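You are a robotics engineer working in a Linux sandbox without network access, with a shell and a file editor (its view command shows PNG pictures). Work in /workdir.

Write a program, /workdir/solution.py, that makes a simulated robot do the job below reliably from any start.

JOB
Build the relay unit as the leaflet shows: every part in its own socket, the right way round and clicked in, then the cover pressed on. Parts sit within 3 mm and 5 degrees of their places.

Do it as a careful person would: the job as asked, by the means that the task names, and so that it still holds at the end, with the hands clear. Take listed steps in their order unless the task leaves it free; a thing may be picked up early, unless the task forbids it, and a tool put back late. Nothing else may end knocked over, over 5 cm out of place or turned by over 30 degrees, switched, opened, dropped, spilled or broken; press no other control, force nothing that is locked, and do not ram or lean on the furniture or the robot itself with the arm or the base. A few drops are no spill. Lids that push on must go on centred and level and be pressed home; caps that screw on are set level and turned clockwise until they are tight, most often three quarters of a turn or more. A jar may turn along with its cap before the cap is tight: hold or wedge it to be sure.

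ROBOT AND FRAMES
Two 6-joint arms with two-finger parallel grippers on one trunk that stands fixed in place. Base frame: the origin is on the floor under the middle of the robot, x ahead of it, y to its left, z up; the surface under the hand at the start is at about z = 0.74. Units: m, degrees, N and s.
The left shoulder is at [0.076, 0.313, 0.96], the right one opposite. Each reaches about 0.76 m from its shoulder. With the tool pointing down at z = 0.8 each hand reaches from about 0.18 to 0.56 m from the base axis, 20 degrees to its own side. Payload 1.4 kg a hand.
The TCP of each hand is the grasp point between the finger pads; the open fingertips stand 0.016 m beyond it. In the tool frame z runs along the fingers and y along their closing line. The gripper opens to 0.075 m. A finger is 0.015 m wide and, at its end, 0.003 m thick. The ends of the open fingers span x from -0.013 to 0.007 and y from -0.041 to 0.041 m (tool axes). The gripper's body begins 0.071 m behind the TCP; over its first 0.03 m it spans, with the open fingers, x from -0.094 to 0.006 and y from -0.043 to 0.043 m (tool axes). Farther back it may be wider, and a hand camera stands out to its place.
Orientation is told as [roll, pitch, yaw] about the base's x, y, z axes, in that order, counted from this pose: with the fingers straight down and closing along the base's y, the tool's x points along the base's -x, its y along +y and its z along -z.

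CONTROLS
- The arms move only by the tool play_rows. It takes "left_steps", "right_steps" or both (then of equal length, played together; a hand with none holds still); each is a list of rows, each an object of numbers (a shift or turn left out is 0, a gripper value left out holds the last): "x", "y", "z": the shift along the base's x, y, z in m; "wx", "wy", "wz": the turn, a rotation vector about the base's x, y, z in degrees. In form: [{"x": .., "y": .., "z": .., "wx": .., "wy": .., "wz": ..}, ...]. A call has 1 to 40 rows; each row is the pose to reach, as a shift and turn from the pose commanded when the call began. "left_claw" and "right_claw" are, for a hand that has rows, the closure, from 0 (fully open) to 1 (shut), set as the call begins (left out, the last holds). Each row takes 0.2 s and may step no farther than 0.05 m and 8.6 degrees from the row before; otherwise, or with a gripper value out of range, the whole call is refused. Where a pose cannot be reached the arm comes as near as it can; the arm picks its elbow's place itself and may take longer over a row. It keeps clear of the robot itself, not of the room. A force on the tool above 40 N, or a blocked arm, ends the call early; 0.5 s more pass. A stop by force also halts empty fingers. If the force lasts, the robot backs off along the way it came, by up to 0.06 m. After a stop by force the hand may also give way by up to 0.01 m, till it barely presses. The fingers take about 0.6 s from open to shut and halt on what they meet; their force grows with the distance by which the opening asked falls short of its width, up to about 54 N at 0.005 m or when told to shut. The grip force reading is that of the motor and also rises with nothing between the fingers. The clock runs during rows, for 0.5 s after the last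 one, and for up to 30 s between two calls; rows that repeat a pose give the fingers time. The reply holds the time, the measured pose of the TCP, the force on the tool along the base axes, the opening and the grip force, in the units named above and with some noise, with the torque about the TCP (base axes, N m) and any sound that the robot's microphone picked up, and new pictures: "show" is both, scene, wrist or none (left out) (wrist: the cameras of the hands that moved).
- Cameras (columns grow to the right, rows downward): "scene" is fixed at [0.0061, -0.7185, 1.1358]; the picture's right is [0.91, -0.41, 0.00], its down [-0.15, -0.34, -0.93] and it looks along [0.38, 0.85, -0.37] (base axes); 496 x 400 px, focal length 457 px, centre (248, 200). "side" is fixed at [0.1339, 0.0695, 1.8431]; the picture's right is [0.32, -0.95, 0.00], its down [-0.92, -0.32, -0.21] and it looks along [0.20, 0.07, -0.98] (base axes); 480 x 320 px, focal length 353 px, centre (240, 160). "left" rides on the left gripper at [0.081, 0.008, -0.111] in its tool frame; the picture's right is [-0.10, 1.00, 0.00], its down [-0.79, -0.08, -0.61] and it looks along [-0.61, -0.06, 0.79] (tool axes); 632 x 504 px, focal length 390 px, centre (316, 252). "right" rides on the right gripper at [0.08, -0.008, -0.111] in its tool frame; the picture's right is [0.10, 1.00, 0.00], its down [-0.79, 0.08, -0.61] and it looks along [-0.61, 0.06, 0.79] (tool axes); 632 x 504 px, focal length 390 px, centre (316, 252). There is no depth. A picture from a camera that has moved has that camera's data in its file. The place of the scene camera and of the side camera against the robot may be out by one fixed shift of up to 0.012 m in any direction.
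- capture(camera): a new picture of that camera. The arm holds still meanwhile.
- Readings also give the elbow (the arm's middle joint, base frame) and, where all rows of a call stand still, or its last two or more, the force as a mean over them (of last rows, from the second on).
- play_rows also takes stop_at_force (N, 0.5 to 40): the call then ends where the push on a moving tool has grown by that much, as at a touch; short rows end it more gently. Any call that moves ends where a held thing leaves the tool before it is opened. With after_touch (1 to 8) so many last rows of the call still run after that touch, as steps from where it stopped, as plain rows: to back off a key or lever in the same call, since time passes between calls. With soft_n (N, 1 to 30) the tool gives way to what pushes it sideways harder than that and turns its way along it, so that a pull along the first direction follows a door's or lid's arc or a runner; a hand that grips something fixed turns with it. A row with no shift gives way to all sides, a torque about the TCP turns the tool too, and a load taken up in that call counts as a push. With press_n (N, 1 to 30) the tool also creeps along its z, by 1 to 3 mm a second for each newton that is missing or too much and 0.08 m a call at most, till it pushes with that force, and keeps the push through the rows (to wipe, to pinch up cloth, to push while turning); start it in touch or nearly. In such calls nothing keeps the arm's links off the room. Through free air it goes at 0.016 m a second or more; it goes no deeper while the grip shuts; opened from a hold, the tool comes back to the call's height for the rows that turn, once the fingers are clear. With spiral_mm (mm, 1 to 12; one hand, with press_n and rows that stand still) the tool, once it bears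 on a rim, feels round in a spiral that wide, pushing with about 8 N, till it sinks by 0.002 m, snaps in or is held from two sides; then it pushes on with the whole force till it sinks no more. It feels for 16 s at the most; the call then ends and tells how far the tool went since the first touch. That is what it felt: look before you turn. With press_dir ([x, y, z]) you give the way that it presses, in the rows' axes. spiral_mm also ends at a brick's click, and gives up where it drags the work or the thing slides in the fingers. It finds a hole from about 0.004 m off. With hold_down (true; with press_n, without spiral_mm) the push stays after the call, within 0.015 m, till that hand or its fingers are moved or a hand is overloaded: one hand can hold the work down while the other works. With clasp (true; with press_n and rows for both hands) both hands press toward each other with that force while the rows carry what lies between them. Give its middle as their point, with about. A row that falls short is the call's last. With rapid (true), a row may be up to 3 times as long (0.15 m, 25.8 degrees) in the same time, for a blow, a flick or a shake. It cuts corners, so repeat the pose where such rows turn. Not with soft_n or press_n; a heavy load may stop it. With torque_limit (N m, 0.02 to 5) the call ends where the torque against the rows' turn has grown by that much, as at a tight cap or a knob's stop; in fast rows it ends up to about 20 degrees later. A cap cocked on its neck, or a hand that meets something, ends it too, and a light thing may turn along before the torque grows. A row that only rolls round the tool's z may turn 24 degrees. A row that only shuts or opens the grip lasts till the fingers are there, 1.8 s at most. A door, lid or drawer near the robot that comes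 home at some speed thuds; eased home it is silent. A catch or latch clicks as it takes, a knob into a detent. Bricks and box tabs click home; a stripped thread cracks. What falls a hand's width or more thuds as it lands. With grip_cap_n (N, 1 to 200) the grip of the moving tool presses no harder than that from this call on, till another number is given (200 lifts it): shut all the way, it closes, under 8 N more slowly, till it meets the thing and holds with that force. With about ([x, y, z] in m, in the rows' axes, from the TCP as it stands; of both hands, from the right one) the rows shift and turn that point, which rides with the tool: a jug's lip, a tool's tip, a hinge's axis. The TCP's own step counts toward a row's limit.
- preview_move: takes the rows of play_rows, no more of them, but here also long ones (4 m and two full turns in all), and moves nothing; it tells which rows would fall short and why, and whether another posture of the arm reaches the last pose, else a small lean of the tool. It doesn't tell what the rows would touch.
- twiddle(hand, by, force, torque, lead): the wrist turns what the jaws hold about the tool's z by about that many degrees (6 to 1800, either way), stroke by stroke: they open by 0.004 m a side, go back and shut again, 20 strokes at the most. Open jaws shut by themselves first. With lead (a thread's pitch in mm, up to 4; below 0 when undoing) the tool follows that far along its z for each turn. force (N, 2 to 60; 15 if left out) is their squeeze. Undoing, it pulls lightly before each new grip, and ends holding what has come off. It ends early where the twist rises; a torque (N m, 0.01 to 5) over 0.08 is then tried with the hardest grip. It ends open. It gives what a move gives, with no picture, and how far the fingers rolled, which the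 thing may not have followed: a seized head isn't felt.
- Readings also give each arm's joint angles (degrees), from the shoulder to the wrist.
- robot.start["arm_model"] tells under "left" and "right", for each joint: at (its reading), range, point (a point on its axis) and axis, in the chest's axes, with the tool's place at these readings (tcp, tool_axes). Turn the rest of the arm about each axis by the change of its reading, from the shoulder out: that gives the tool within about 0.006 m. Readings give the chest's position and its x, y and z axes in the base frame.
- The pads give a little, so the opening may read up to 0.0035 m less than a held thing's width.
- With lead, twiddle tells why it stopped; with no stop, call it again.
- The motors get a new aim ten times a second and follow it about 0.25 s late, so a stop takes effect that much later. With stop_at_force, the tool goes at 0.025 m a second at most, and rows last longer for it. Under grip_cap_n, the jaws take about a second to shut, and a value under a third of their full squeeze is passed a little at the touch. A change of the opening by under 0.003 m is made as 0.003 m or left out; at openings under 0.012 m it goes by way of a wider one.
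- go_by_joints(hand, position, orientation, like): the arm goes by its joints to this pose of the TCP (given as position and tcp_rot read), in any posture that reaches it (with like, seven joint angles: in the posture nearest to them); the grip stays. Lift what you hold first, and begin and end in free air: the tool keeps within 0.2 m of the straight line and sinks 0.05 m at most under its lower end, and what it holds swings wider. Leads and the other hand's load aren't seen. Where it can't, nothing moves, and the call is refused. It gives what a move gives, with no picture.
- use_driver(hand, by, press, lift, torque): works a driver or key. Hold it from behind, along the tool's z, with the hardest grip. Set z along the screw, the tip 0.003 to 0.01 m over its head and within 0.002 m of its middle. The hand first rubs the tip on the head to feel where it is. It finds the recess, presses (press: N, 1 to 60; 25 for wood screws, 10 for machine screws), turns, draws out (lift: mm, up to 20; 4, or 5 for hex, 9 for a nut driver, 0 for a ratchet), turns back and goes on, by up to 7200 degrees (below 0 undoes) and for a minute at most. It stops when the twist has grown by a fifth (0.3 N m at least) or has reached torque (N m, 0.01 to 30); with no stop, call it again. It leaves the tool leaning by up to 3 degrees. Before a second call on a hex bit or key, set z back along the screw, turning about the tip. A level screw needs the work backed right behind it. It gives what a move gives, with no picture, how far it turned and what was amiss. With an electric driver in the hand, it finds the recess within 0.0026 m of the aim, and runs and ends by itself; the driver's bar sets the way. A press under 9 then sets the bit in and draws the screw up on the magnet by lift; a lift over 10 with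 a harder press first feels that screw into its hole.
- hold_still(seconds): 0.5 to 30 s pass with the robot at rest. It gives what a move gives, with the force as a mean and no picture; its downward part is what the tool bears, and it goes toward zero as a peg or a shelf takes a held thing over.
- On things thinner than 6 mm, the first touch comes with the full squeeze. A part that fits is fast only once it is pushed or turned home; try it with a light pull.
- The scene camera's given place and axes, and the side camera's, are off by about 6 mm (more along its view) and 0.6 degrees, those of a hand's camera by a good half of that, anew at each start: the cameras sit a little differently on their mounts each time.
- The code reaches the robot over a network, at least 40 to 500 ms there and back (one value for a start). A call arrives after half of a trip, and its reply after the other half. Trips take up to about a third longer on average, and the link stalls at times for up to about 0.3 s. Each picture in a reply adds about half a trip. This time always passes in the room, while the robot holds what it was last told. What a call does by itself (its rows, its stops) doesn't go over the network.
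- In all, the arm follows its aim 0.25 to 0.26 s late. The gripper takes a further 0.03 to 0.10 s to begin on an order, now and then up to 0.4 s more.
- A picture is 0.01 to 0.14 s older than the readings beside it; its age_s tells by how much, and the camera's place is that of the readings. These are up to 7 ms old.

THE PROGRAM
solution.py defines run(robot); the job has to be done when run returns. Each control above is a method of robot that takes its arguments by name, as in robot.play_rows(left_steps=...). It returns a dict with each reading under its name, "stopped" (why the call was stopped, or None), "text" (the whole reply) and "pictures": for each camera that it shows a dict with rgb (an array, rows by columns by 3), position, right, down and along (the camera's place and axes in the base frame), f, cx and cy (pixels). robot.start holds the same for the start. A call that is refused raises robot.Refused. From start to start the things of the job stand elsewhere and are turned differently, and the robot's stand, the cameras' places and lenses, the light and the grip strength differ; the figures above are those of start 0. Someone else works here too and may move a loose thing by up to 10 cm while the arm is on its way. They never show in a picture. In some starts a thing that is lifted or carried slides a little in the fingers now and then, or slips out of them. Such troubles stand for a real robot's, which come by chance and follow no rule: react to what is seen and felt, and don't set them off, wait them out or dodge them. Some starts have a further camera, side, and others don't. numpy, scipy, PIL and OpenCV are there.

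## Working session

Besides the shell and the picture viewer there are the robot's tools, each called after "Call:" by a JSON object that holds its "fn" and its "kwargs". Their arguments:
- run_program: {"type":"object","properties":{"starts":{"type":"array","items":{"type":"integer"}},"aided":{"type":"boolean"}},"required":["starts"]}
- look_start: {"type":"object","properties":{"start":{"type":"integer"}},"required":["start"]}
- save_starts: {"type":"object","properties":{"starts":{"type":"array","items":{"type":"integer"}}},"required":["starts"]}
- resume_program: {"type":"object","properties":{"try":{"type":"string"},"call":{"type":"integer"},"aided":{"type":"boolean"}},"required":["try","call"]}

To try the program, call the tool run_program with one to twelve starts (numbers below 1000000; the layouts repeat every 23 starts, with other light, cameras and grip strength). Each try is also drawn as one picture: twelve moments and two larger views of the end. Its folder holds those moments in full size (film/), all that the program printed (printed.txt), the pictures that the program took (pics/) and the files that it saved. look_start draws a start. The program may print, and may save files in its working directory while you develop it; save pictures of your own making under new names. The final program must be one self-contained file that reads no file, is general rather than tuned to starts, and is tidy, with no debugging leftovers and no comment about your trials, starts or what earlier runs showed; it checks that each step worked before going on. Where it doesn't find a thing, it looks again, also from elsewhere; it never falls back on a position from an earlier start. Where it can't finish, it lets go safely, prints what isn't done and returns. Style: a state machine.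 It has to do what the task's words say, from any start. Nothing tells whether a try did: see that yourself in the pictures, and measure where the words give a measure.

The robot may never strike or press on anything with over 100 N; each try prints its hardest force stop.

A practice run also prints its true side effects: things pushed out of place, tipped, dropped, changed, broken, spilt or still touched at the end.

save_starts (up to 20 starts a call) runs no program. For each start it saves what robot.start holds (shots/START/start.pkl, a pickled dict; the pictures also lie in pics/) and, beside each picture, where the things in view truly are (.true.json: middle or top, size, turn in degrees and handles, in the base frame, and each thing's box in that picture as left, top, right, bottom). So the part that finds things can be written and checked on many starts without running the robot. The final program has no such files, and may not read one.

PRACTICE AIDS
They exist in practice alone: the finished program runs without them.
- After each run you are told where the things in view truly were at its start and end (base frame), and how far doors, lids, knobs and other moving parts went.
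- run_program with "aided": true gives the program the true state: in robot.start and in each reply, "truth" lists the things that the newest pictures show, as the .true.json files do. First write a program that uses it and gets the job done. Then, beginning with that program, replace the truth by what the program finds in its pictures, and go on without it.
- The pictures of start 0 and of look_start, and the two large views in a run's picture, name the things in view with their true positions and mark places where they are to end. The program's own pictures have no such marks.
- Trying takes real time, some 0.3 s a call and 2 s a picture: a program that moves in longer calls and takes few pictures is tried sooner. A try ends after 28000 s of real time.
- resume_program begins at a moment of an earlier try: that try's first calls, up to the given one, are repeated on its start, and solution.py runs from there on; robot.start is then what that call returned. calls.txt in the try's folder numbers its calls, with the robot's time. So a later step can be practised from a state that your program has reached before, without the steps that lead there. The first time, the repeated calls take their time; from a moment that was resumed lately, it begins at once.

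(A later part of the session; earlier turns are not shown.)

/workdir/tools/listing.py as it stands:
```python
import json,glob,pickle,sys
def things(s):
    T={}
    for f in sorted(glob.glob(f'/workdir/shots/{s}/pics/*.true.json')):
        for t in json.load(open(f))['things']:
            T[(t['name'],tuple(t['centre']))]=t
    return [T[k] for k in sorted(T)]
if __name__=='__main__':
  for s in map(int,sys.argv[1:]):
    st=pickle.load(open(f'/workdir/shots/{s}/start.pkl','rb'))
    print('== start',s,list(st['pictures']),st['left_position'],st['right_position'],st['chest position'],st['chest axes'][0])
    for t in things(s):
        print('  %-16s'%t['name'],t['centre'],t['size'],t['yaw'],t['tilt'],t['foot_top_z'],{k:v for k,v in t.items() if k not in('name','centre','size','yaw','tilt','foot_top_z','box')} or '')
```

View /workdir/view/a.png

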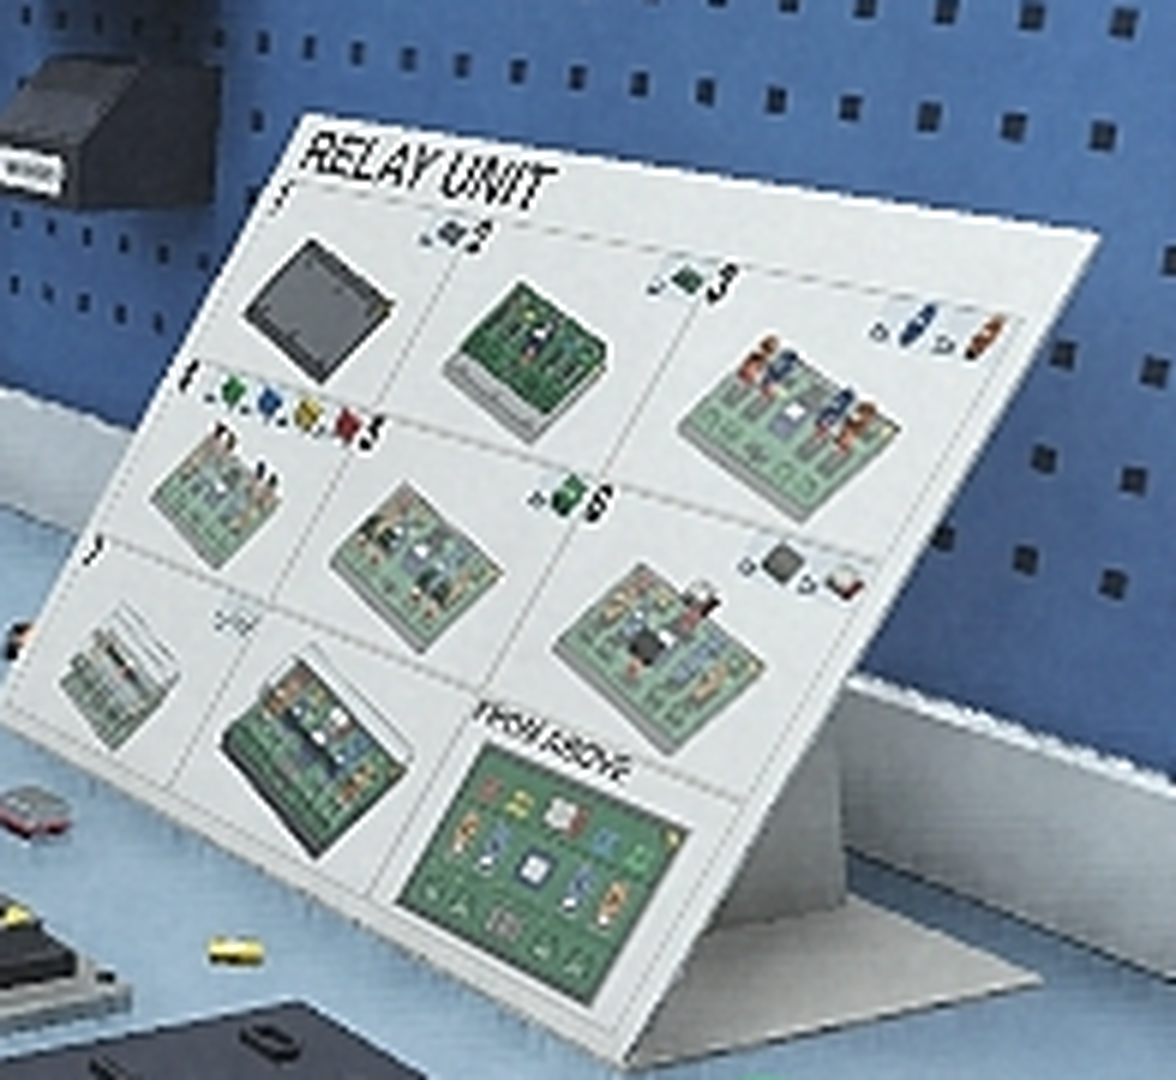

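View /workdir/view/b.png

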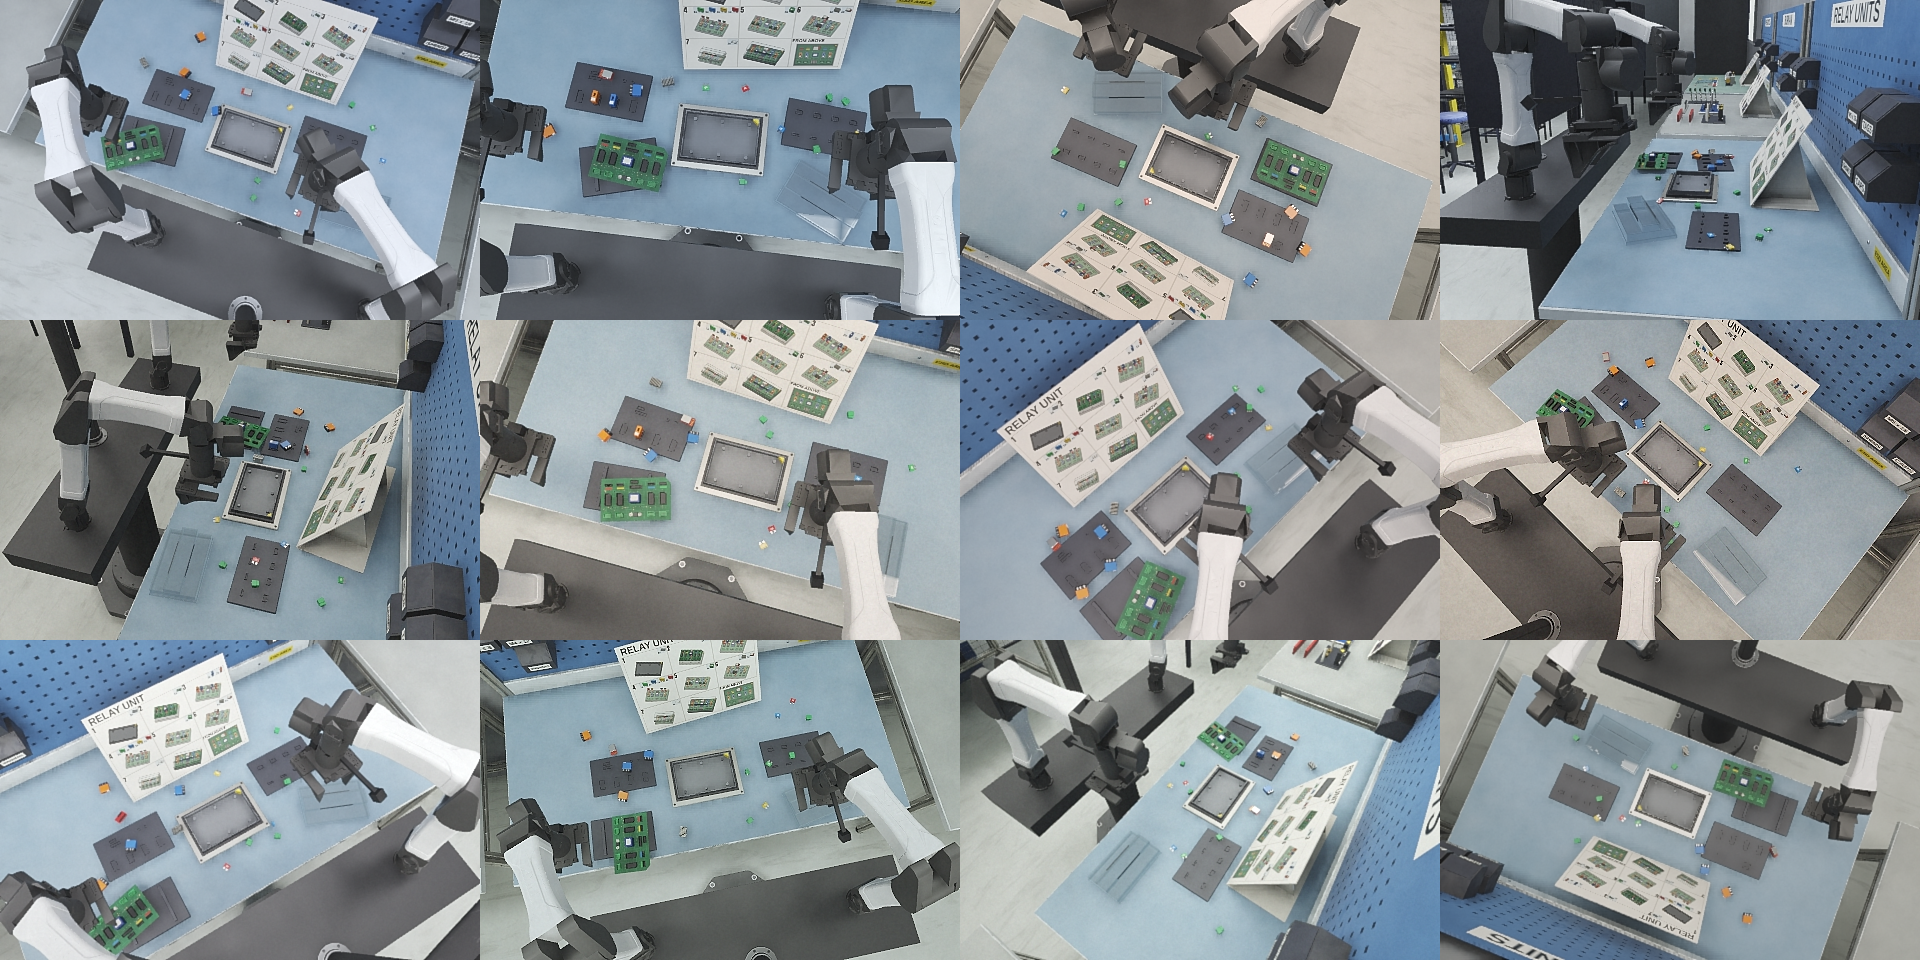

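```bash
cd /workdir; python3 - <<'E'
import sys; sys.path.insert(0,'tools')
from listing import things
import collections,pickle
by=collections.defaultdict(list)
for s in range(23):
    T={}
    for ss in (s,s+23):
        if ss<40:
            for t in things(ss): T[(t['name'],tuple(t['centre']))]=t
    st=pickle.load(open(f'shots/{s}/start.pkl','rb'))
    print(s,len(T),list(st['pictures']))
    for t in T.values():
        n=t['name'].split()[-1]
        by[n].append((s,t))
for n,L in by.items():
    print('==',n,len(L))
    print('   '+'; '.join('%d:(%.2f,%.2f) t%d z%d-%d'%(s,t['centre'][0],t['centre'][1],t['tilt'],round(t['foot_top_z'][0]*1000-740),round(t['foot_top_z'][1]*1000-740))+(' y%d'%t['yaw'] if n in('board','cover') else '') for s,t in L))
E
```

```text
0 16 ['scene', 'right', 'left', 'side']
1 16 ['scene', 'right', 'left', 'side']
2 16 ['scene', 'right', 'left', 'side']
3 16 ['scene', 'right', 'left', 'side']
4 16 ['scene', 'right', 'left', 'side']
5 16 ['scene', 'right', 'left', 'side']
6 16 ['scene', 'right', 'left', 'side']
7 16 ['scene', 'right', 'left', 'side']
8 16 ['scene', 'right', 'left', 'side']
9 16 ['scene', 'right', 'left', 'side']
10 16 ['scene', 'right', 'left', 'side']
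11 16 ['scene', 'right', 'left', 'side']
12 16 ['scene', 'right', 'left', 'side']
13 16 ['scene', 'right', 'left', 'side']
14 16 ['scene', 'right', 'left', 'side']
15 16 ['scene', 'right', 'left', 'side']
16 16 ['scene', 'right', 'left', 'side']
17 16 ['scene', 'right', 'left', 'side']
18 16 ['scene', 'right', 'left', 'side']
19 16 ['scene', 'right', 'left', 'side']
20 16 ['scene', 'right', 'left', 'side']
21 16 ['scene', 'right', 'left', 'side']
22 16 ['scene', 'right', 'left', 'side']
== fuse 92
   0:(0.50,-0.27) t90 z0-5; 0:(0.60,-0.22) t90 z0-5; 0:(0.26,-0.07) t90 z0-5; 0:(0.58,0.06) t90 z0-5; 1:(0.48,-0.15) t75 z-2-16; 1:(0.57,0.06) t90 z0-5; 1:(0.58,-0.05) t90 z0-5; 1:(0.49,-0.35) t90 z8-13; 2:(0.69,-0.12) t90 z0-5; 2:(0.33,0.17) t90 z0-5; 2:(0.57,0.08) t90 z0-5; 2:(0.37,-0.27) t90 z0-5; 3:(0.51,-0.24) t90 z8-13; 3:(0.65,-0.18) t90 z0-5; 3:(0.35,-0.03) t90 z0-14; 3:(0.55,-0.30) t90 z8-13; 4:(0.60,-0.17) t90 z8-13; 4:(0.77,-0.23) t90 z0-5; 4:(0.53,-0.24) t90 z8-13; 4:(0.39,-0.13) t90 z0-5; 5:(0.54,-0.35) t90 z8-13; 5:(0.61,-0.49) t90 z0-5; 5:(0.35,-0.16) t90 z0-5; 5:(0.31,-0.14) t90 z0-5; 6:(0.57,-0.36) t90 z8-13; 6:(0.62,-0.43) t90 z0-5; 6:(0.56,-0.26) t90 z8-13; 6:(0.46,-0.41) t90 z0-5; 7:(0.80,-0.23) t90 z0-5; 7:(0.70,-0.09) t90 z0-5; 7:(0.43,0.10) t90 z0-5; 7:(0.63,0.04) t90 z0-5; 8:(0.35,-0.08) t90 z0-19; 8:(0.52,-0.37) t90 z0-5; 8:(0.30,0.11) t90 z0-5; 8:(0.58,-0.02) t90 z0-5; 9:(0.70,-0.24) t90 z0-5; 9:(0.53,-0.17) t90 z8-13; 9:(0.75,-0.31) t90 z0-5; 9:(0.40,-0.13) t90 z0-5; 10:(0.52,-0.21) t90 z0-5; 10:(0.56,-0.22) t114 z0-12; 10:(0.40,0.03) t90 z0-5; 10:(0.36,-0.01) t90 z0-5; 11:(0.48,-0.36) t90 z0-5; 11:(0.59,-0.13) t90 z0-5; 11:(0.59,-0.18) t90 z0-5; 11:(0.62,-0.26) t90 z8-13; 12:(0.51,-0.03) t90 z8-13; 12:(0.30,0.12) t90 z0-5; 12:(0.55,-0.28) t90 z0-5; 12:(0.33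,-0.26) t90 z0-5; 13:(0.54,-0.15) t90 z0-5; 13:(0.31,-0.09) t90 z0-5; 13:(0.33,0.01) t90 z0-5; 13:(0.65,0.02) t90 z0-5; 14:(0.68,-0.33) t90 z0-5; 14:(0.38,0.09) t90 z0-5; 14:(0.47,-0.26) t90 z0-5; 14:(0.30,0.08) t90 z0-5; 15:(0.43,-0.07) t90 z0-5; 15:(0.37,-0.00) t90 z0-5; 15:(0.67,-0.12) t90 z8-13; 15:(0.40,0.21) t90 z0-5; 16:(0.47,-0.24) t90 z8-13; 16:(0.36,0.05) t90 z0-5; 16:(0.76,-0.33) t90 z0-5; 16:(0.45,-0.34) t130 z0-16; 17:(0.60,-0.17) t90 z8-13; 17:(0.35,-0.05) t90 z0-5; 17:(0.37,0.00) t90 z0-5; 17:(0.33,-0.09) t90 z0-5; 18:(0.64,-0.34) t90 z0-5; 18:(0.51,-0.51) t90 z0-5; 18:(0.38,-0.24) t90 z0-5; 18:(0.53,-0.41) t90 z8-13; 19:(0.67,0.01) t90 z0-5; 19:(0.44,-0.35) t90 z0-5; 19:(0.52,-0.24) t90 z8-13; 19:(0.30,-0.01) t90 z0-5; 20:(0.56,-0.14) t90 z8-13; 20:(0.55,0.10) t90 z0-5; 20:(0.59,0.10) t90 z0-5; 20:(0.69,-0.21) t90 z0-5; 21:(0.43,-0.50) t90 z0-5; 21:(0.42,-0.34) t90 z8-13; 21:(0.30,-0.05) t90 z0-5; 21:(0.31,-0.13) t90 z0-5; 22:(0.64,-0.11) t90 z0-5; 22:(0.30,-0.12) t90 z0-5; 22:(0.68,-0.33) t90 z0-5; 22:(0.61,0.09) t90 z0-5
== relay 92
   0:(0.48,0.28) t112 z0-28; 0:(0.50,0.39) t90 z8-21; 0:(0.58,0.42) t91 z0-21; 0:(0.72,0.42) t90 z0-13; 1:(0.50,0.29) t0 z8-39; 1:(0.54,0.24) t90 z8-21; 1:(0.40,0.45) t90 z0-13; 1:(0.50,0.33) t0 z8-39; 2:(0.52,0.30) t90 z8-21; 2:(0.65,0.42) t90 z0-13; 2:(0.44,0.46) t90 z8-21; 2:(0.52,0.52) t105 z0-23; 3:(0.49,0.29) t90 z8-21; 3:(0.51,0.35) t90 z8-21; 3:(0.42,0.47) t89 z0-27; 3:(0.43,0.42) t90 z8-21; 4:(0.49,0.20) t0 z8-39; 4:(0.53,0.22) t90 z8-21; 4:(0.54,0.41) t90 z0-13; 4:(0.66,0.35) t90 z0-13; 5:(0.46,0.21) t98 z0-24; 5:(0.54,0.11) t92 z0-23; 5:(0.48,0.34) t97 z0-25; 5:(0.51,0.25) t0 z8-39; 6:(0.48,0.19) t106 z0-27; 6:(0.56,0.15) t90 z8-21; 6:(0.48,0.28) t108 z0-26; 6:(0.64,0.22) t90 z0-13; 7:(0.56,0.26) t79 z0-27; 7:(0.57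,0.34) t0 z8-39; 7:(0.64,0.46) t90 z8-21; 7:(0.75,0.40) t90 z0-13; 8:(0.50,0.32) t90 z8-21; 8:(0.59,0.12) t90 z0-13; 8:(0.44,0.44) t90 z0-13; 8:(0.71,0.32) t90 z0-13; 9:(0.61,0.30) t90 z8-21; 9:(0.64,0.22) t90 z8-21; 9:(0.52,0.32) t73 z0-22; 9:(0.76,0.42) t90 z0-13; 10:(0.57,0.29) t0 z8-39; 10:(0.67,0.17) t90 z0-13; 10:(0.62,0.33) t90 z8-21; 10:(0.64,0.47) t90 z0-13; 11:(0.59,0.10) t84 z0-23; 11:(0.65,0.14) t90 z0-13; 11:(0.69,0.23) t90 z0-13; 11:(0.74,0.33) t90 z0-13; 12:(0.32,0.26) t90 z0-13; 12:(0.56,0.41) t90 z8-21; 12:(0.47,0.56) t90 z0-13; 12:(0.52,0.60) t90 z0-13; 13:(0.55,0.22) t90 z8-21; 13:(0.65,0.26) t90 z0-13; 13:(0.48,0.42) t90 z0-13; 13:(0.55,0.30) t90 z8-21; 14:(0.46,0.29) t106 z0-24; 14:(0.47,0.33) t83 z0-27; 14:(0.48,0.41) t90 z8-21; 14:(0.56,0.46) t100 z0-28; 15:(0.60,0.39) t90 z8-21; 15:(0.66,0.24) t90 z0-13; 15:(0.53,0.44) t112 z0-28; 15:(0.72,0.48) t90 z0-13; 16:(0.48,0.22) t90 z8-21; 16:(0.55,0.25) t90 z8-21; 16:(0.50,0.29) t0 z8-39; 16:(0.56,0.37) t90 z8-21; 17:(0.55,0.27) t90 z8-21; 17:(0.66,0.23) t90 z0-13; 17:(0.52,0.34) t0 z8-39; 17:(0.55,0.47) t90 z0-13; 18:(0.52,0.20) t90 z8-21; 18:(0.54,0.14) t90 z8-21; 18:(0.57,0.24) t90 z8-21; 18:(0.61,0.34) t108 z0-22; 19:(0.56,0.22) t90 z8-21; 19:(0.65,0.28) t90 z0-13; 19:(0.55,0.46) t90 z0-13; 19:(0.73,0.37) t90 z0-13; 20:(0.51,0.40) t90 z8-21; 20:(0.56,0.32) t90 z8-21; 20:(0.42,0.46) t68 z-1-24; 20:(0.52,0.49) t90 z8-21; 21:(0.44,0.11) t90 z8-21; 21:(0.47,0.19) t0 z8-39; 21:(0.55,0.31) t90 z8-21; 21:(0.66,0.16) t90 z0-13; 22:(0.58,0.26) t90 z8-21; 22:(0.62,0.20) t81 z0-24; 22:(0.71,0.27) t90 z0-13; 22:(0.72,0.34) t90 z0-13
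== cover 23
   0:(0.33,-0.23) t0 z0-46 y92; 1:(0.30,-0.27) t0 z0-46 y-115; 2:(0.30,-0.10) t0 z0-46 y-67; 3:(0.33,-0.18) t0 z0-46 y114; 4:(0.34,-0.30) t0 z0-46 y-86; 5:(0.36,-0.43) t0 z0-46 y0; 6:(0.36,-0.36) t0 z0-46 y-94; 7:(0.41,-0.26) t0 z0-46 y81; 8:(0.31,-0.27) t0 z0-46 y-112; 9:(0.38,-0.30) t0 z0-46 y-79; 10:(0.43,-0.34) t0 z0-46 y-91; 11:(0.36,-0.29) t0 z0-46 y82; 12:(0.33,-0.13) t0 z0-46 y-87; 13:(0.33,-0.26) t0 z0-46 y-92; 14:(0.37,-0.14) t0 z0-46 y-178; 15:(0.47,-0.20) t0 z0-46 y-90; 16:(0.34,-0.22) t0 z0-46 y84; 17:(0.38,-0.23) t0 z0-46 y88; 18:(0.32,-0.41) t0 z0-46 y73; 19:(0.34,-0.26) t0 z0-46 y-95; 20:(0.33,-0.12) t0 z0-46 y-92; 21:(0.31,-0.34) t0 z0-46 y-89; 22:(0.35,-0.32) t0 z0-46 y-91
== sink 23
   0:(0.57,0.56) t0 z0-20; 1:(0.57,0.16) t0 z0-20; 2:(0.23,0.29) t0 z0-20; 3:(0.48,0.50) t20 z-1-29; 4:(0.45,0.14) t90 z0-20; 5:(0.66,0.25) t0 z0-20; 6:(0.59,0.08) t0 z0-20; 7:(0.35,0.14) t0 z0-20; 8:(0.47,0.18) t26 z-1-31; 9:(0.36,0.15) t0 z0-20; 10:(0.76,0.36) t0 z0-20; 11:(0.30,-0.07) t0 z0-20; 12:(0.62,0.46) t0 z0-20; 13:(0.52,0.15) t20 z-1-29; 14:(0.32,0.14) t0 z0-20; 15:(0.55,0.57) t0 z0-20; 16:(0.65,0.19) t0 z0-20; 17:(0.34,0.07) t0 z0-20; 18:(0.31,-0.07) t0 z0-20; 19:(0.61,-0.03) t0 z0-20; 20:(0.58,0.25) t0 z0-20; 21:(0.54,0.38) t0 z0-20; 22:(0.62,0.02) t0 z0-20
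== module 23
   0:(0.58,0.21) t0 z0-15; 1:(0.57,0.32) t0 z8-23; 2:(0.53,0.42) t0 z8-23; 3:(0.56,0.43) t0 z8-23; 4:(0.60,0.22) t97 z-1-23; 5:(0.58,0.14) t0 z8-23; 6:(0.63,0.26) t6 z-1-18; 7:(0.66,0.53) t0 z0-15; 8:(0.60,0.31) t180 z0-15; 9:(0.69,0.34) t0 z0-15; 10:(0.67,0.06) t0 z0-15; 11:(0.51,0.33) t32 z-2-24; 12:(0.43,0.47) t0 z8-23; 13:(0.62,0.36) t26 z-2-29; 14:(0.61,0.21) t0 z0-15; 15:(0.67,0.40) t27 z-3-28; 16:(0.65,0.03) t0 z0-15; 17:(0.59,0.21) t0 z8-23; 18:(0.37,0.10) t0 z0-15; 19:(0.67,0.38) t0 z0-15; 20:(0.56,0.41) t0 z8-23; 21:(0.44,0.40) t0 z0-15; 22:(0.63,0.39) t180 z0-15
== board 23
   0:(0.28,0.49) t0 z16-42 y-57; 1:(0.34,0.22) t0 z16-42 y-97; 2:(0.33,0.42) t0 z16-42 y-90; 3:(0.27,0.34) t0 z16-42 y94; 4:(0.36,0.25) t5 z8-46 y170; 5:(0.34,0.21) t0 z16-42 y-74; 6:(0.33,0.17) t0 z16-42 y113; 7:(0.42,0.47) t8 z0-53 y-81; 8:(0.31,0.43) t9 z0-55 y101; 9:(0.36,0.32) t5 z8-44 y175; 10:(0.40,0.28) t11 z0-53 y-13; 11:(0.33,0.15) t7 z0-49 y91; 12:(0.25,0.50) t4 z8-49 y117; 13:(0.34,0.23) t7 z8-50 y171; 14:(0.31,0.36) t0 z16-42 y-98; 15:(0.38,0.42) t0 z16-42 y90; 16:(0.34,0.36) t0 z16-42 y2; 17:(0.36,0.27) t0 z16-42 y50; 18:(0.34,0.27) t0 z16-42 y91; 19:(0.34,0.30) t5 z8-44 y179; 20:(0.25,0.36) t0 z16-42 y-99; 21:(0.28,0.21) t0 z16-42 y-83; 22:(0.35,0.26) t4 z8-49 y-118
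== block 92
   0:(0.26,0.08) t90 z0-14; 0:(0.31,0.08) t90 z0-14; 0:(0.45,-0.12) t90 z8-22; 0:(0.65,-0.13) t90 z0-14; 1:(0.33,-0.07) t90 z0-16; 1:(0.43,-0.25) t90 z8-22; 1:(0.57,-0.32) t90 z0-14; 1:(0.58,-0.27) t90 z0-16; 2:(0.50,-0.02) t90 z8-22; 2:(0.54,-0.21) t90 z8-22; 2:(0.60,0.01) t90 z0-14; 2:(0.65,-0.08) t90 z0-14; 3:(0.31,0.17) t90 z0-14; 3:(0.46,-0.06) t90 z0-14; 3:(0.58,0.06) t90 z0-14; 3:(0.63,-0.23) t90 z0-14; 4:(0.45,-0.27) t90 z0-14; 4:(0.55,-0.31) t90 z8-22; 4:(0.60,0.13) t90 z0-14; 4:(0.72,-0.31) t90 z0-14; 5:(0.43,-0.19) t90 z0-14; 5:(0.60,-0.09) t90 z0-14; 5:(0.64,-0.06) t90 z0-14; 5:(0.71,-0.29) t90 z0-14; 6:(0.33,-0.18) t90 z0-14; 6:(0.42,-0.23) t90 z0-14; 6:(0.55,-0.41) t90 z8-22; 6:(0.56,-0.48) t90 z0-14; 7:(0.34,-0.08) t90 z0-14; 7:(0.39,-0.06) t90 z0-14; 7:(0.41,-0.01) t90 z0-14; 7:(0.70,0.08) t90 z0-14; 8:(0.31,-0.07) t90 z0-14; 8:(0.33,0.01) t90 z0-14; 8:(0.44,-0.19) t90 z8-22; 8:(0.62,-0.26) t90 z0-14; 9:(0.36,-0.07) t90 z0-14; 9:(0.52,-0.10) t90 z0-16; 9:(0.55,-0.25) t90 z8-22; 9:(0.67,-0.35) t90 z0-14; 10:(0.34,0.09) t90 z0-14; 10:(0.44,-0.00) t90 z0-16; 10:(0.62,-0.10) t90 z8-22; 10:(0.77,-0.34) t90 z0-14; 11:(0.36,-0.08) t90 z0-14; 11:(0.39,-0.43) t90 z0-14; 11:(0.56,-0.28) t90 z8-22; 11:(0.71,-0.29) t90 z0-14; 12:(0.23,-0.15) t90 z0-14; 12:(0.41,-0.29) t90 z0-14; 12:(0.46,0.02) t90 z0-14; 12:(0.62,-0.14) t90 z0-14; 13:(0.32,0.06) t90 z0-14; 13:(0.55,-0.23) t92 z8-23; 13:(0.63,-0.41) t90 z0-14; 13:(0.64,-0.21) t90 z0-14; 14:(0.36,-0.03) t90 z0-14; 14:(0.64,-0.02) t90 z0-14; 14:(0.64,-0.06) t90 z0-14; 14:(0.71,-0.23) t90 z0-14; 15:(0.34,-0.11) t90 z0-14; 15:(0.45,0.00) t90 z0-14; 15:(0.57,-0.26) t90 z0-14; 15:(0.62,-0.19) t90 z8-22; 16:(0.37,-0.05) t90 z0-14; 16:(0.45,-0.41) t90 z0-14; 16:(0.51,-0.38) t90 z0-16; 16:(0.62,-0.42) t90 z0-14; 17:(0.43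,-0.10) t90 z0-14; 17:(0.61,0.03) t90 z0-14; 17:(0.64,-0.10) t90 z0-14; 17:(0.64,-0.04) t90 z0-14; 18:(0.32,-0.02) t90 z0-14; 18:(0.45,-0.28) t90 z8-22; 18:(0.45,-0.49) t90 z0-14; 18:(0.59,-0.29) t90 z0-14; 19:(0.52,-0.15) t90 z8-22; 19:(0.56,-0.36) t90 z0-14; 19:(0.69,-0.15) t90 z0-14; 19:(0.70,-0.32) t90 z0-14; 20:(0.24,-0.17) t90 z0-14; 20:(0.42,-0.24) t90 z0-16; 20:(0.59,0.17) t90 z0-14; 20:(0.60,0.06) t90 z0-14; 21:(0.30,-0.20) t90 z0-14; 21:(0.56,-0.11) t90 z0-14; 21:(0.57,-0.32) t90 z0-16; 21:(0.59,-0.06) t90 z0-14; 22:(0.34,0.00) t90 z0-14; 22:(0.45,-0.43) t90 z0-14; 22:(0.49,-0.30) t90 z8-22; 22:(0.54,-0.34) t90 z8-22
```

Call:
{"fn": "look_start", "kwargs": {"start": 1}}

```text
clock: 0.0
left_position: [0.3009, 0.396, 0.9625]
left_tcp_rot: [0.6, 0.0, 0.1]
left_contact_force: [-0.4, -0.4, -0.1]
left_ft_torque: [0.04, 0.01, 0.02]
left_opening: 0.075
left_finger_force: 0.0
left_joint angles: [-18.3, 6.1, 0.0, 102.1, 71.6, 90.6, -18.2]
left_elbow: [0.1059, 0.3148, 1.222]
right_position: [0.2953, -0.2614, 1.0336]
right_tcp_rot: [0.3, 0.1, 0.0]
right_contact_force: [-0.5, -0.5, -0.3]
right_ft_torque: [-0.01, -0.04, 0.0]
right_opening: 0.075
right_finger_force: 0.0
right_joint angles: [7.7, 3.3, 0.0, 89.0, 87.8, 89.7, 7.7]
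right_elbow: [0.0949, -0.2951, 1.2239]
chest position: [0.0001, 0.0, 0.9601]
chest axes: [[1.0, 0.0, 0.0], [0.0, 1.0, 0.0], [0.0, 0.0, 1.0]]
pictures: runs/003_start1/pics/000_scene.png, runs/003_start1/pics/000_right.png, runs/003_start1/pics/000_left.png, runs/003_start1/pics/000_side.png
```

View /workdir/runs/003_start1/pics/000_left.png

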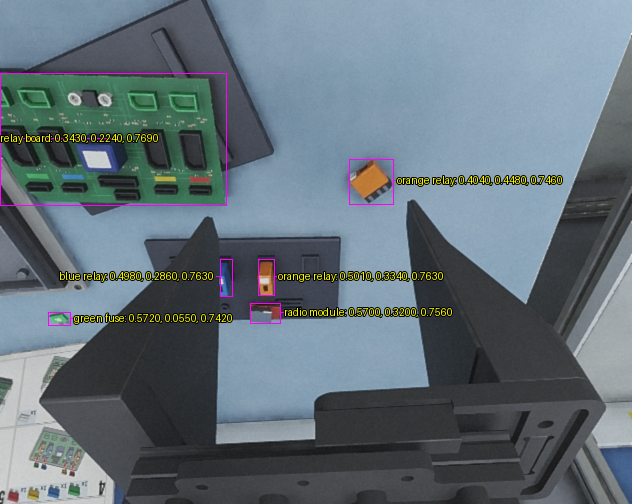

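View /workdir/runs/003_start1/pics/000_scene.png

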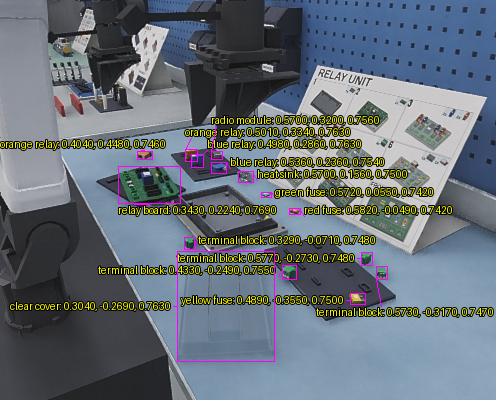

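```bash
cd /workdir; mkdir -p dev; cat > dev/k0.py <<'E'
import numpy as np, pickle
from scipy.spatial.transform import Rotation as Rot
def rv(v): return Rot.from_rotvec(v).as_matrix()
def canon(m):
    at=np.radians(m['at']); P=np.array(m['point'],float); A=np.array(m['axis'],float)
    tcp=np.array(m['tcp']); R=np.array(m['tool_axes']).T
    for i in range(7):
        if not A[i].any(): continue
        Q=rv(-A[i]/np.linalg.norm(A[i])*at[i])
        P[i+1:]=(P[i+1:]-P[i])@Q.T+P[i]; A[i+1:]=A[i+1:]@Q.T; tcp=Q@(tcp-P[i])+P[i]; R=Q@R
    return P,A,tcp,R
if __name__=='__main__':
    np.set_printoptions(precision=4,suppress=True)
    for h in('left','right'):
        L=[canon(pickle.load(open(f'shots/{s}/start.pkl','rb'))['arm_model'][h]) for s in range(40)]
        for k in range(4):
            X=np.array([l[k] for l in L]); print(h,k,'\n',X.mean(0),'sd',X.std(0).max())
    for s in range(12):
        st=pickle.load(open(f'shots/{s}/start.pkl','rb'))
        for h in('left','right'):
            p=st['pictures'][h]; R=Rot.from_euler('xyz',st[h+'_tcp_rot'],degrees=True).as_matrix()@np.diag([-1,1,-1.])
            print(s,h,R.T@(p['position']-st[h+'_position']),R.T@p['right'],R.T@p['along'],p['f'],p['cx'],p['cy'],p['rgb'].shape)
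        print('   ',[(c,st['pictures'][c]['position'],st['pictures'][c]['f'],st['pictures'][c]['rgb'].shape) for c in('scene','side')])
E
python3 dev/k0.py
```

```text
left 0 
 [[ 0.06    0.3    -0.0409]
 [ 0.08    0.3    -0.    ]
 [ 0.08    0.3    -0.    ]
 [ 0.08    0.3     0.264 ]
 [ 0.02    0.3     0.509 ]
 [-0.0195  0.3     0.583 ]
 [ 0.02    0.2647  0.583 ]] sd 7.490363703564751e-05
left 1 
 [[ 0.  0. -1.]
 [-0.  1.  0.]
 [ 0.  0.  0.]
 [-0.  1.  0.]
 [-0.  1.  0.]
 [-1. -0.  0.]
 [-0.  1. -0.]] sd 9.983413177352127e-05
left 2 
 [0.064  0.1337 0.583 ] sd 8.815317314899335e-05
left 3 
 [[ 1.  0.  0.]
 [ 0.  0. -1.]
 [-0.  1.  0.]] sd 0.00011770324051541564
right 0 
 [[ 0.06   -0.3    -0.0409]
 [ 0.08   -0.3    -0.    ]
 [ 0.08   -0.3    -0.    ]
 [ 0.08   -0.3     0.264 ]
 [ 0.02   -0.3     0.509 ]
 [-0.0195 -0.3     0.583 ]
 [ 0.02   -0.2647  0.583 ]] sd 7.426141296483952e-05
right 1 
 [[ 0.  0.  1.]
 [ 0.  1.  0.]
 [ 0.  0.  0.]
 [ 0.  1.  0.]
 [ 0.  1. -0.]
 [ 1. -0.  0.]
 [ 0.  1. -0.]] sd 9.092623090922942e-05
right 2 
 [ 0.064  -0.1337  0.583 ] sd 7.458014948755156e-05
right 3 
 [[ 1.  0.  0.]
 [-0. -0.  1.]
 [ 0. -1. -0.]] sd 0.0001082925220396246
0 left [ 0.0808  0.0083 -0.111 ] [-0.0986  0.9951 -0.0009] [-0.6091 -0.0596  0.7909] 389.6 316.0 252.0 (504, 632, 3)
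0 right [ 0.0813 -0.0076 -0.1099] [ 0.0958  0.9955 -0.0012] [-0.6089  0.0594  0.791 ] 389.6 316.0 252.0 (504, 632, 3)
    [('scene', array([ 0.0061, -0.7185,  1.1358]), 456.6, (400, 496, 3)), ('side', array([0.1339, 0.0695, 1.8431]), 352.8, (320, 480, 3))]
1 left [ 0.0799  0.0075 -0.111 ] [-0.0966  0.9954 -0.0002] [-0.6089 -0.0589  0.791 ] 389.6 316.0 252.0 (504, 632, 3)
1 right [ 0.0796 -0.0078 -0.1102] [0.0978 0.9952 0.0005] [-0.6093  0.0596  0.7907] 389.6 316.0 252.0 (504, 632, 3)
    [('scene', array([ 0.0637, -0.7722,  1.1955]), 461.8, (400, 496, 3)), ('side', array([ 0.1876, -0.0205,  1.8144]), 417.7, (320, 480, 3))]
2 left [ 0.0805  0.0088 -0.1105] [-0.0977  0.9952  0.0018] [-0.6083 -0.0612  0.7914] 389.6 316.0 252.0 (504, 632, 3)
2 right [ 0.0801 -0.0069 -0.1089] [0.0969 0.9953 0.0008] [-0.6088  0.0586  0.7912] 389.6 316.0 252.0 (504, 632, 3)
    [('scene', array([ 0.0489, -0.6903,  1.0661]), 549.5, (400, 496, 3)), ('side', array([0.5644, 0.2313, 1.8   ]), 375.9, (320, 480, 3))]
3 left [ 0.0799  0.0078 -0.1108] [-0.0971  0.9954 -0.0007] [-0.6093 -0.0589  0.7908] 389.6 316.0 252.0 (504, 632, 3)
3 right [ 0.0798 -0.0075 -0.1101] [ 0.0989  0.9951 -0.0021] [-0.6093  0.0621  0.7905] 389.6 316.0 252.0 (504, 632, 3)
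    [('scene', array([-0.1355,  0.8225,  1.2027]), 508.8, (400, 496, 3)), ('side', array([ 0.5371, -1.2271,  1.2418]), 439.6, (320, 480, 3))]
4 left [ 0.0799  0.0078 -0.1109] [-0.0976  0.9952 -0.0008] [-0.6098 -0.0591  0.7904] 389.6 316.0 252.0 (504, 632, 3)
4 right [ 0.0797 -0.0074 -0.1104] [ 0.0966  0.9953 -0.0008] [-0.6096  0.0599  0.7904] 389.6 316.0 252.0 (504, 632, 3)
    [('scene', array([ 0.0097, -0.7532,  1.1167]), 402.8, (400, 496, 3)), ('side', array([ 0.6358, -0.8451,  1.8168]), 439.6, (320, 480, 3))]
5 left [ 0.0812  0.0082 -0.1109] [-0.0989  0.9952  0.0011] [-0.6096 -0.0614  0.7902] 389.6 316.0 252.0 (504, 632, 3)
5 right [ 0.0812 -0.008  -0.11  ] [0.0959 0.9954 0.0009] [-0.6099  0.058   0.7904] 389.6 316.0 252.0 (504, 632, 3)
    [('scene', array([-0.0031, -0.8869,  1.1336]), 434.5, (400, 496, 3)), ('side', array([ 0.2354, -0.0494,  1.8657]), 422.4, (320, 480, 3))]
6 left [ 0.081   0.0084 -0.1109] [-0.0973  0.9953 -0.0005] [-0.6092 -0.059   0.7907] 389.6 316.0 252.0 (504, 632, 3)
6 right [ 0.081  -0.0076 -0.1101] [ 0.0989  0.995  -0.0002] [-0.609   0.0607  0.7908] 389.6 316.0 252.0 (504, 632, 3)
    [('scene', array([-0.0665, -1.2648,  1.1379]), 549.5, (400, 496, 3)), ('side', array([0.2366, 0.0997, 1.8105]), 395.5, (320, 480, 3))]
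7 left [ 0.0802  0.0087 -0.1111] [-0.0968  0.9954 -0.0002] [-0.6094 -0.0591  0.7906] 389.6 316.0 252.0 (504, 632, 3)
7 right [ 0.0806 -0.007  -0.1099] [ 0.0989  0.9951 -0.0005] [-0.609   0.061   0.7908] 389.6 316.0 252.0 (504, 632, 3)
    [('scene', array([ 0.3025, -0.7658,  1.2847]), 446.2, (400, 496, 3)), ('side', array([ 0.3039, -0.1665,  1.823 ]), 340.4, (320, 480, 3))]
8 left [ 0.0811  0.0087 -0.1109] [-0.0969  0.9953 -0.0007] [-0.6093 -0.0588  0.7907] 389.6 316.0 252.0 (504, 632, 3)
8 right [ 0.0812 -0.0076 -0.1096] [0.0982 0.9951 0.0006] [-0.6089  0.0596  0.791 ] 389.6 316.0 252.0 (504, 632, 3)
    [('scene', array([-0.2485, -1.0019,  1.2522]), 549.5, (400, 496, 3)), ('side', array([0.1143, 0.1649, 1.8232]), 367.6, (320, 480, 3))]
9 left [ 0.0814  0.0076 -0.1109] [-0.0961  0.9953 -0.0002] [-0.609  -0.0586  0.7911] 389.6 316.0 252.0 (504, 632, 3)
9 right [ 0.0811 -0.0089 -0.1099] [ 0.0974  0.9952 -0.0004] [-0.6085  0.0599  0.7913] 389.6 316.0 252.0 (504, 632, 3)
    [('scene', array([ 0.1304, -0.9195,  1.0839]), 487.5, (400, 496, 3)), ('side', array([0.1756, 0.0718, 1.8841]), 352.5, (320, 480, 3))]
10 left [ 0.0811  0.0082 -0.1108] [-0.0961  0.9953 -0.0007] [-0.609  -0.0582  0.791 ] 389.6 316.0 252.0 (504, 632, 3)
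10 right [ 0.0811 -0.0084 -0.1102] [ 0.099   0.9951 -0.0018] [-0.608   0.062   0.7916] 389.6 316.0 252.0 (504, 632, 3)
    [('scene', array([-0.0923, -0.7803,  1.1045]), 414.0, (400, 496, 3)), ('side', array([ 0.8259, -0.5154,  1.6392]), 297.7, (320, 480, 3))]
11 left [ 0.0803  0.0086 -0.1111] [-0.0957  0.9954 -0.0011] [-0.609  -0.0577  0.791 ] 389.6 316.0 252.0 (504, 632, 3)
11 right [ 0.0806 -0.0073 -0.1103] [ 0.099   0.9951 -0.0011] [-0.6094  0.0615  0.7904] 389.6 316.0 252.0 (504, 632, 3)
    [('scene', array([ 0.0116, -1.2521,  1.2319]), 549.5, (400, 496, 3)), ('side', array([0.6021, 0.0164, 2.23  ]), 439.6, (320, 480, 3))]
```

```bash
cd /workdir; python3 - <<'E'
import sys; sys.path.insert(0,'tools')
from listing import things
import numpy as np
for s in range(23):
    out=[]
    for t in things(s):
        c=np.array(t['centre'][:2]); d=[np.linalg.norm(c-[0.06,y]) for y in(.3,-.3)]
        if min(d)>0.58: out.append((round(min(d),3),t['name'].split()[-1],'LR'[int(d[1]<d[0])]))
    print(s,' '.join('%.3f%s-%s'%(a,c,b) for a,b,c in sorted(out,reverse=True)))
E
cat > solution.py <<'E'
import numpy as np, time, os, sys, pickle
from scipy.spatial.transform import Rotation as Rot
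D=np.diag([-1,1,-1.])
def Rof(e): return Rot.from_euler('xyz',e,degrees=True).as_matrix()
def run(robot):
    print(os.getcwd(), sys.version, os.cpu_count(), os.listdir('.'), [a for a in dir(robot) if not a.startswith('_')])
    st=robot.start
    print(st.keys()); print(st['truth'])
    cmd={h:[np.array(st[h+'_position']),Rof(st[h+'_tcp_rot'])] for h in('left','right')}
    def go(h,p,e,show='wrist',claw=None):
        p0,R0=cmd[h]; R=Rof(e); d=np.array(p)-p0; w=Rot.from_matrix(R@R0.T).as_rotvec(degrees=True)
        n=int(max(np.linalg.norm(d)/.03,np.linalg.norm(w)/7))+2
        rows=[dict(zip(('x','y','z','wx','wy','wz'),map(float,np.r_[d,w]*min(1,(i+1)/n)))) for i in range(n+1)]
        kw={h+'_steps':rows}
        if claw is not None: kw[h+'_claw']=claw
        t=time.time(); r=robot.play_rows(show=show,**kw); 
        print('GO',h,p,e,'real',time.time()-t); print(r['text']); cmd[h]=[np.array(p),R]
        return r
    print(robot.preview_move(left_steps=[dict(x=.3,z=-.1)]))
    go('right',[.3,-.3,.95],[0,0,0])
    r=go('left',[.50,.12,.96],[0,-50,-15]); print(r.keys())
    go('left',[.55,.12,.98],[0,-60,-15])
    go('left',[.53,.05,.90],[0,-55,-15])
    go('left',[.45,.12,.90],[0,-20,-10])
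    go('left',[.42,.12,.85],[0,0,0])
    go('left',[.36,.23,.86],[0,0,0])
    go('left',[.36,.23,.82],[0,0,0])
    go('left',[.38,.23,.83],[0,15,0])
    go('left',[.40,.448,.80],[0,0,0])
    go('left',[.40,.448,.775],[0,0,0])
    go('left',[.52,.30,.82],[0,-15,0])
    go('left',[.52,.30,.82],[0,-15,0],claw=1,show='both')
    go('left',[.32,.30,.92],[0,0,0],claw=.5,show='both')
    t=time.time(); r=robot.capture(camera='side'); print(time.time()-t, r.keys(), r['text'])
E
```

```text
0 0.670L-relay 0.612R-block
1 
2 0.652R-fuse 0.632R-block 0.613L-block 0.604L-relay
3 0.606R-fuse
4 0.709R-fuse 0.661R-block 0.603L-relay
5 0.653R-block 0.625R-block 0.606L-sink 0.582R-fuse
6 0.585L-relay
7 0.738R-fuse 0.699L-relay 0.677R-fuse 0.677L-block 0.643L-module 0.628L-fuse 0.600L-relay
8 0.654L-relay 0.595R-fuse
9 0.707L-relay 0.687R-fuse 0.644R-fuse 0.628L-module 0.615R-block 0.585L-relay
10 0.713R-block 0.703L-sink 0.655L-module 0.626L-relay 0.606L-relay 0.597R-block
11 0.683L-relay 0.654R-block 0.631L-relay 0.607L-relay
12 0.581L-sink
13 0.652L-fuse 0.591R-block 0.586L-relay
14 0.654R-block 0.640R-block 0.630R-block 0.617R-fuse
15 0.683L-relay 0.631R-fuse 0.623L-module 0.598L-relay
16 0.697R-fuse 0.648L-module 0.604L-sink
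17 0.636R-block 0.615L-block 0.613R-block 0.599L-relay
18 
19 0.673L-relay 0.673L-fuse 0.651R-block 0.645R-block 0.617L-module 0.613R-sink 0.591L-relay
20 0.632R-fuse 0.590L-block
21 0.619L-relay 0.588R-block
22 0.658L-relay 0.656L-relay 0.627L-sink 0.625R-fuse 0.612R-fuse 0.586L-fuse
```

Call:
{"fn": "run_program", "kwargs": {"starts": [1], "aided": true}}

```text
start 1: the program ran to its end; ended at 29 s after 16 calls; force stops 0; side effects: none; picture: runs/004_start1/film.png
truly, at the start (base frame, m): relay board middle [0.343, 0.224, 0.769], turned -97.0 degrees; orange relay middle [0.404, 0.448, 0.746], turned 36.0 degrees; red fuse middle [0.582, -0.049, 0.742], turned -61.0 degrees; terminal block middle [0.577, -0.273, 0.748], turned -138.0 degrees; blue relay middle [0.498, 0.286, 0.763], turned -94.0 degrees; yellow fuse middle [0.489, -0.355, 0.75], turned -113.0 degrees; terminal block middle [0.433, -0.249, 0.755], turned -74.0 degrees; blue relay middle [0.536, 0.236, 0.754], turned 93.0 degrees; blue fuse middle [0.476, -0.154, 0.747], turned 52.0 degrees; terminal block middle [0.329, -0.071, 0.748], turned 83.0 degrees; orange relay middle [0.501, 0.334, 0.763], turned -94.0 degrees; green fuse middle [0.572, 0.055, 0.742], turned -80.0 degrees; terminal block middle [0.573, -0.317, 0.747], turned -44.0 degrees; radio module middle [0.57, 0.32, 0.756], turned 79.0 degrees; heat sink middle [0.57, 0.156, 0.75], turned 109.0 degrees; clear cover middle [0.304, -0.269, 0.763], turned -115.0 degrees
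truly, at the end (base frame, m): relay board middle [0.343, 0.224, 0.769], turned -97.0 degrees; orange relay middle [0.404, 0.448, 0.746], turned 36.0 degrees; red fuse middle [0.582, -0.049, 0.742], turned -61.0 degrees; terminal block middle [0.577, -0.273, 0.748], turned -138.0 degrees; blue relay middle [0.498, 0.286, 0.763], turned -94.0 degrees; yellow fuse middle [0.489, -0.355, 0.75], turned -113.0 degrees; terminal block middle [0.433, -0.249, 0.755], turned -74.0 degrees; blue relay middle [0.536, 0.236, 0.754], turned 93.0 degrees; blue fuse middle [0.476, -0.154, 0.747], turned 52.0 degrees; terminal block middle [0.329, -0.071, 0.748], turned 83.0 degrees; orange relay middle [0.501, 0.334, 0.763], turned -94.0 degrees; green fuse middle [0.572, 0.055, 0.742], turned -80.0 degrees; terminal block middle [0.573, -0.317, 0.747], turned -44.0 degrees; radio module middle [0.57, 0.32, 0.756], turned 79.0 degrees; heat sink middle [0.57, 0.156, 0.75], turned 109.0 degrees; clear cover middle [0.304, -0.269, 0.763], turned -115.0 degrees
7]
left_tcp_rot: [-0.2, -15.2, -0.1]
left_contact_force: [-2.3, 0.5, -1.1]
left_ft_torque: [-0.02, -0.02, -0.03]
left_opening: 0.075
left_finger_force: 0.0
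left_joint angles: [0.0, 43.3, 0.0, 80.6, 40.9, 89.8, -0.1]
left_elbow: [0.2611, 0.2999, 1.1519]
right_position: [0.3003, -0.2995, 0.9513]
right_tcp_rot: [0.2, -0.1, -0.1]
right_contact_force: [-0.8, 0.2, 0.8]
right_ft_torque: [0.03, 0.0, -0.03]
right_opening: 0.075
right_finger_force: 0.1
right_joint angles: [-0.1, 3.0, 0.0, 108.0, 68.9, 89.8, 0.0]
right_elbow: [0.094, -0.3, 1.2241]
left joints allow a turn about the tool's z of: [120.0, -120.0]
chest position: [0.0001, 0.0, 0.9601]
chest axes: [[1.0, 0.0, 0.0], [0.0, 1.0, 0.0], [0.0, 0.0, 1.0]]
GO left [0.52, 0.3, 0.82] [0, -15, 0] real 0.8613369464874268
clock: 25.8
left_position: [0.5187, 0.2996, 0.8215]
left_tcp_rot: [-0.1, -14.9, -0.1]
left_contact_force: [-2.2, -0.1, -0.2]
left_mean force: [-2.77, -0.18, 0.0]
left_ft_torque: [-0.03, -0.02, -0.01]
left_opening: 0.0
left_finger_force: 42.6
left_joint angles: [0.0, 43.6, 0.0, 80.1, 41.3, 89.9, -0.1]
left_elbow: [0.2619, 0.3, 1.1509]
right_position: [0.3003, -0.2995, 0.9513]
right_tcp_rot: [0.2, 0.0, -0.1]
right_contact_force: [0.4, 0.6, 0.1]
right_mean force: [0.25, 0.54, 0.47]
right_ft_torque: [0.02, 0.02, -0.04]
right_opening: 0.075
right_finger_force: 0.0
right_joint angles: [-0.1, 3.0, 0.0, 108.0, 68.9, 89.8, 0.0]
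right_elbow: [0.094, -0.3, 1.2241]
left joints allow a turn about the tool's z of: [120.0, -120.0]
chest position: [0.0001, 0.0, 0.9601]
chest axes: [[1.0, 0.0, 0.0], [0.0, 1.0, 0.0], [0.0, 0.0, 1.0]]
GO left [0.32, 0.3, 0.92] [0, 0, 0] real 1.0564112663269043
clock: 28.5
left_position: [0.3204, 0.2989, 0.9212]
left_tcp_rot: [0.1, -0.2, 0.1]
left_contact_force: [1.9, -0.1, 1.0]
left_ft_torque: [-0.01, -0.01, -0.05]
left_opening: 0.0381
left_finger_force: 0.1
left_joint angles: [0.3, 8.4, 0.0, 109.0, 62.4, 90.1, 0.4]
left_elbow: [0.1189, 0.2999, 1.221]
right_position: [0.3003, -0.2995, 0.9513]
right_tcp_rot: [0.2, 0.0, -0.1]
right_contact_force: [0.7, 0.5, 0.6]
right_ft_torque: [-0.03, -0.01, -0.04]
right_opening: 0.075
right_finger_force: 0.1
right_joint angles: [-0.1, 3.0, 0.0, 108.1, 68.9, 89.8, 0.0]
right_elbow: [0.094, -0.3, 1.2241]
left joints allow a turn about the tool's z of: [120.0, -120.0]
chest position: [0.0001, 0.0, 0.9601]
chest axes: [[1.0, 0.0, 0.0], [0.0, 1.0, 0.0], [0.0, 0.0, 1.0]]
0.29993224143981934 dict_keys(['stopped', 'text', 'taken', 'truth', 'pictures']) taken
```

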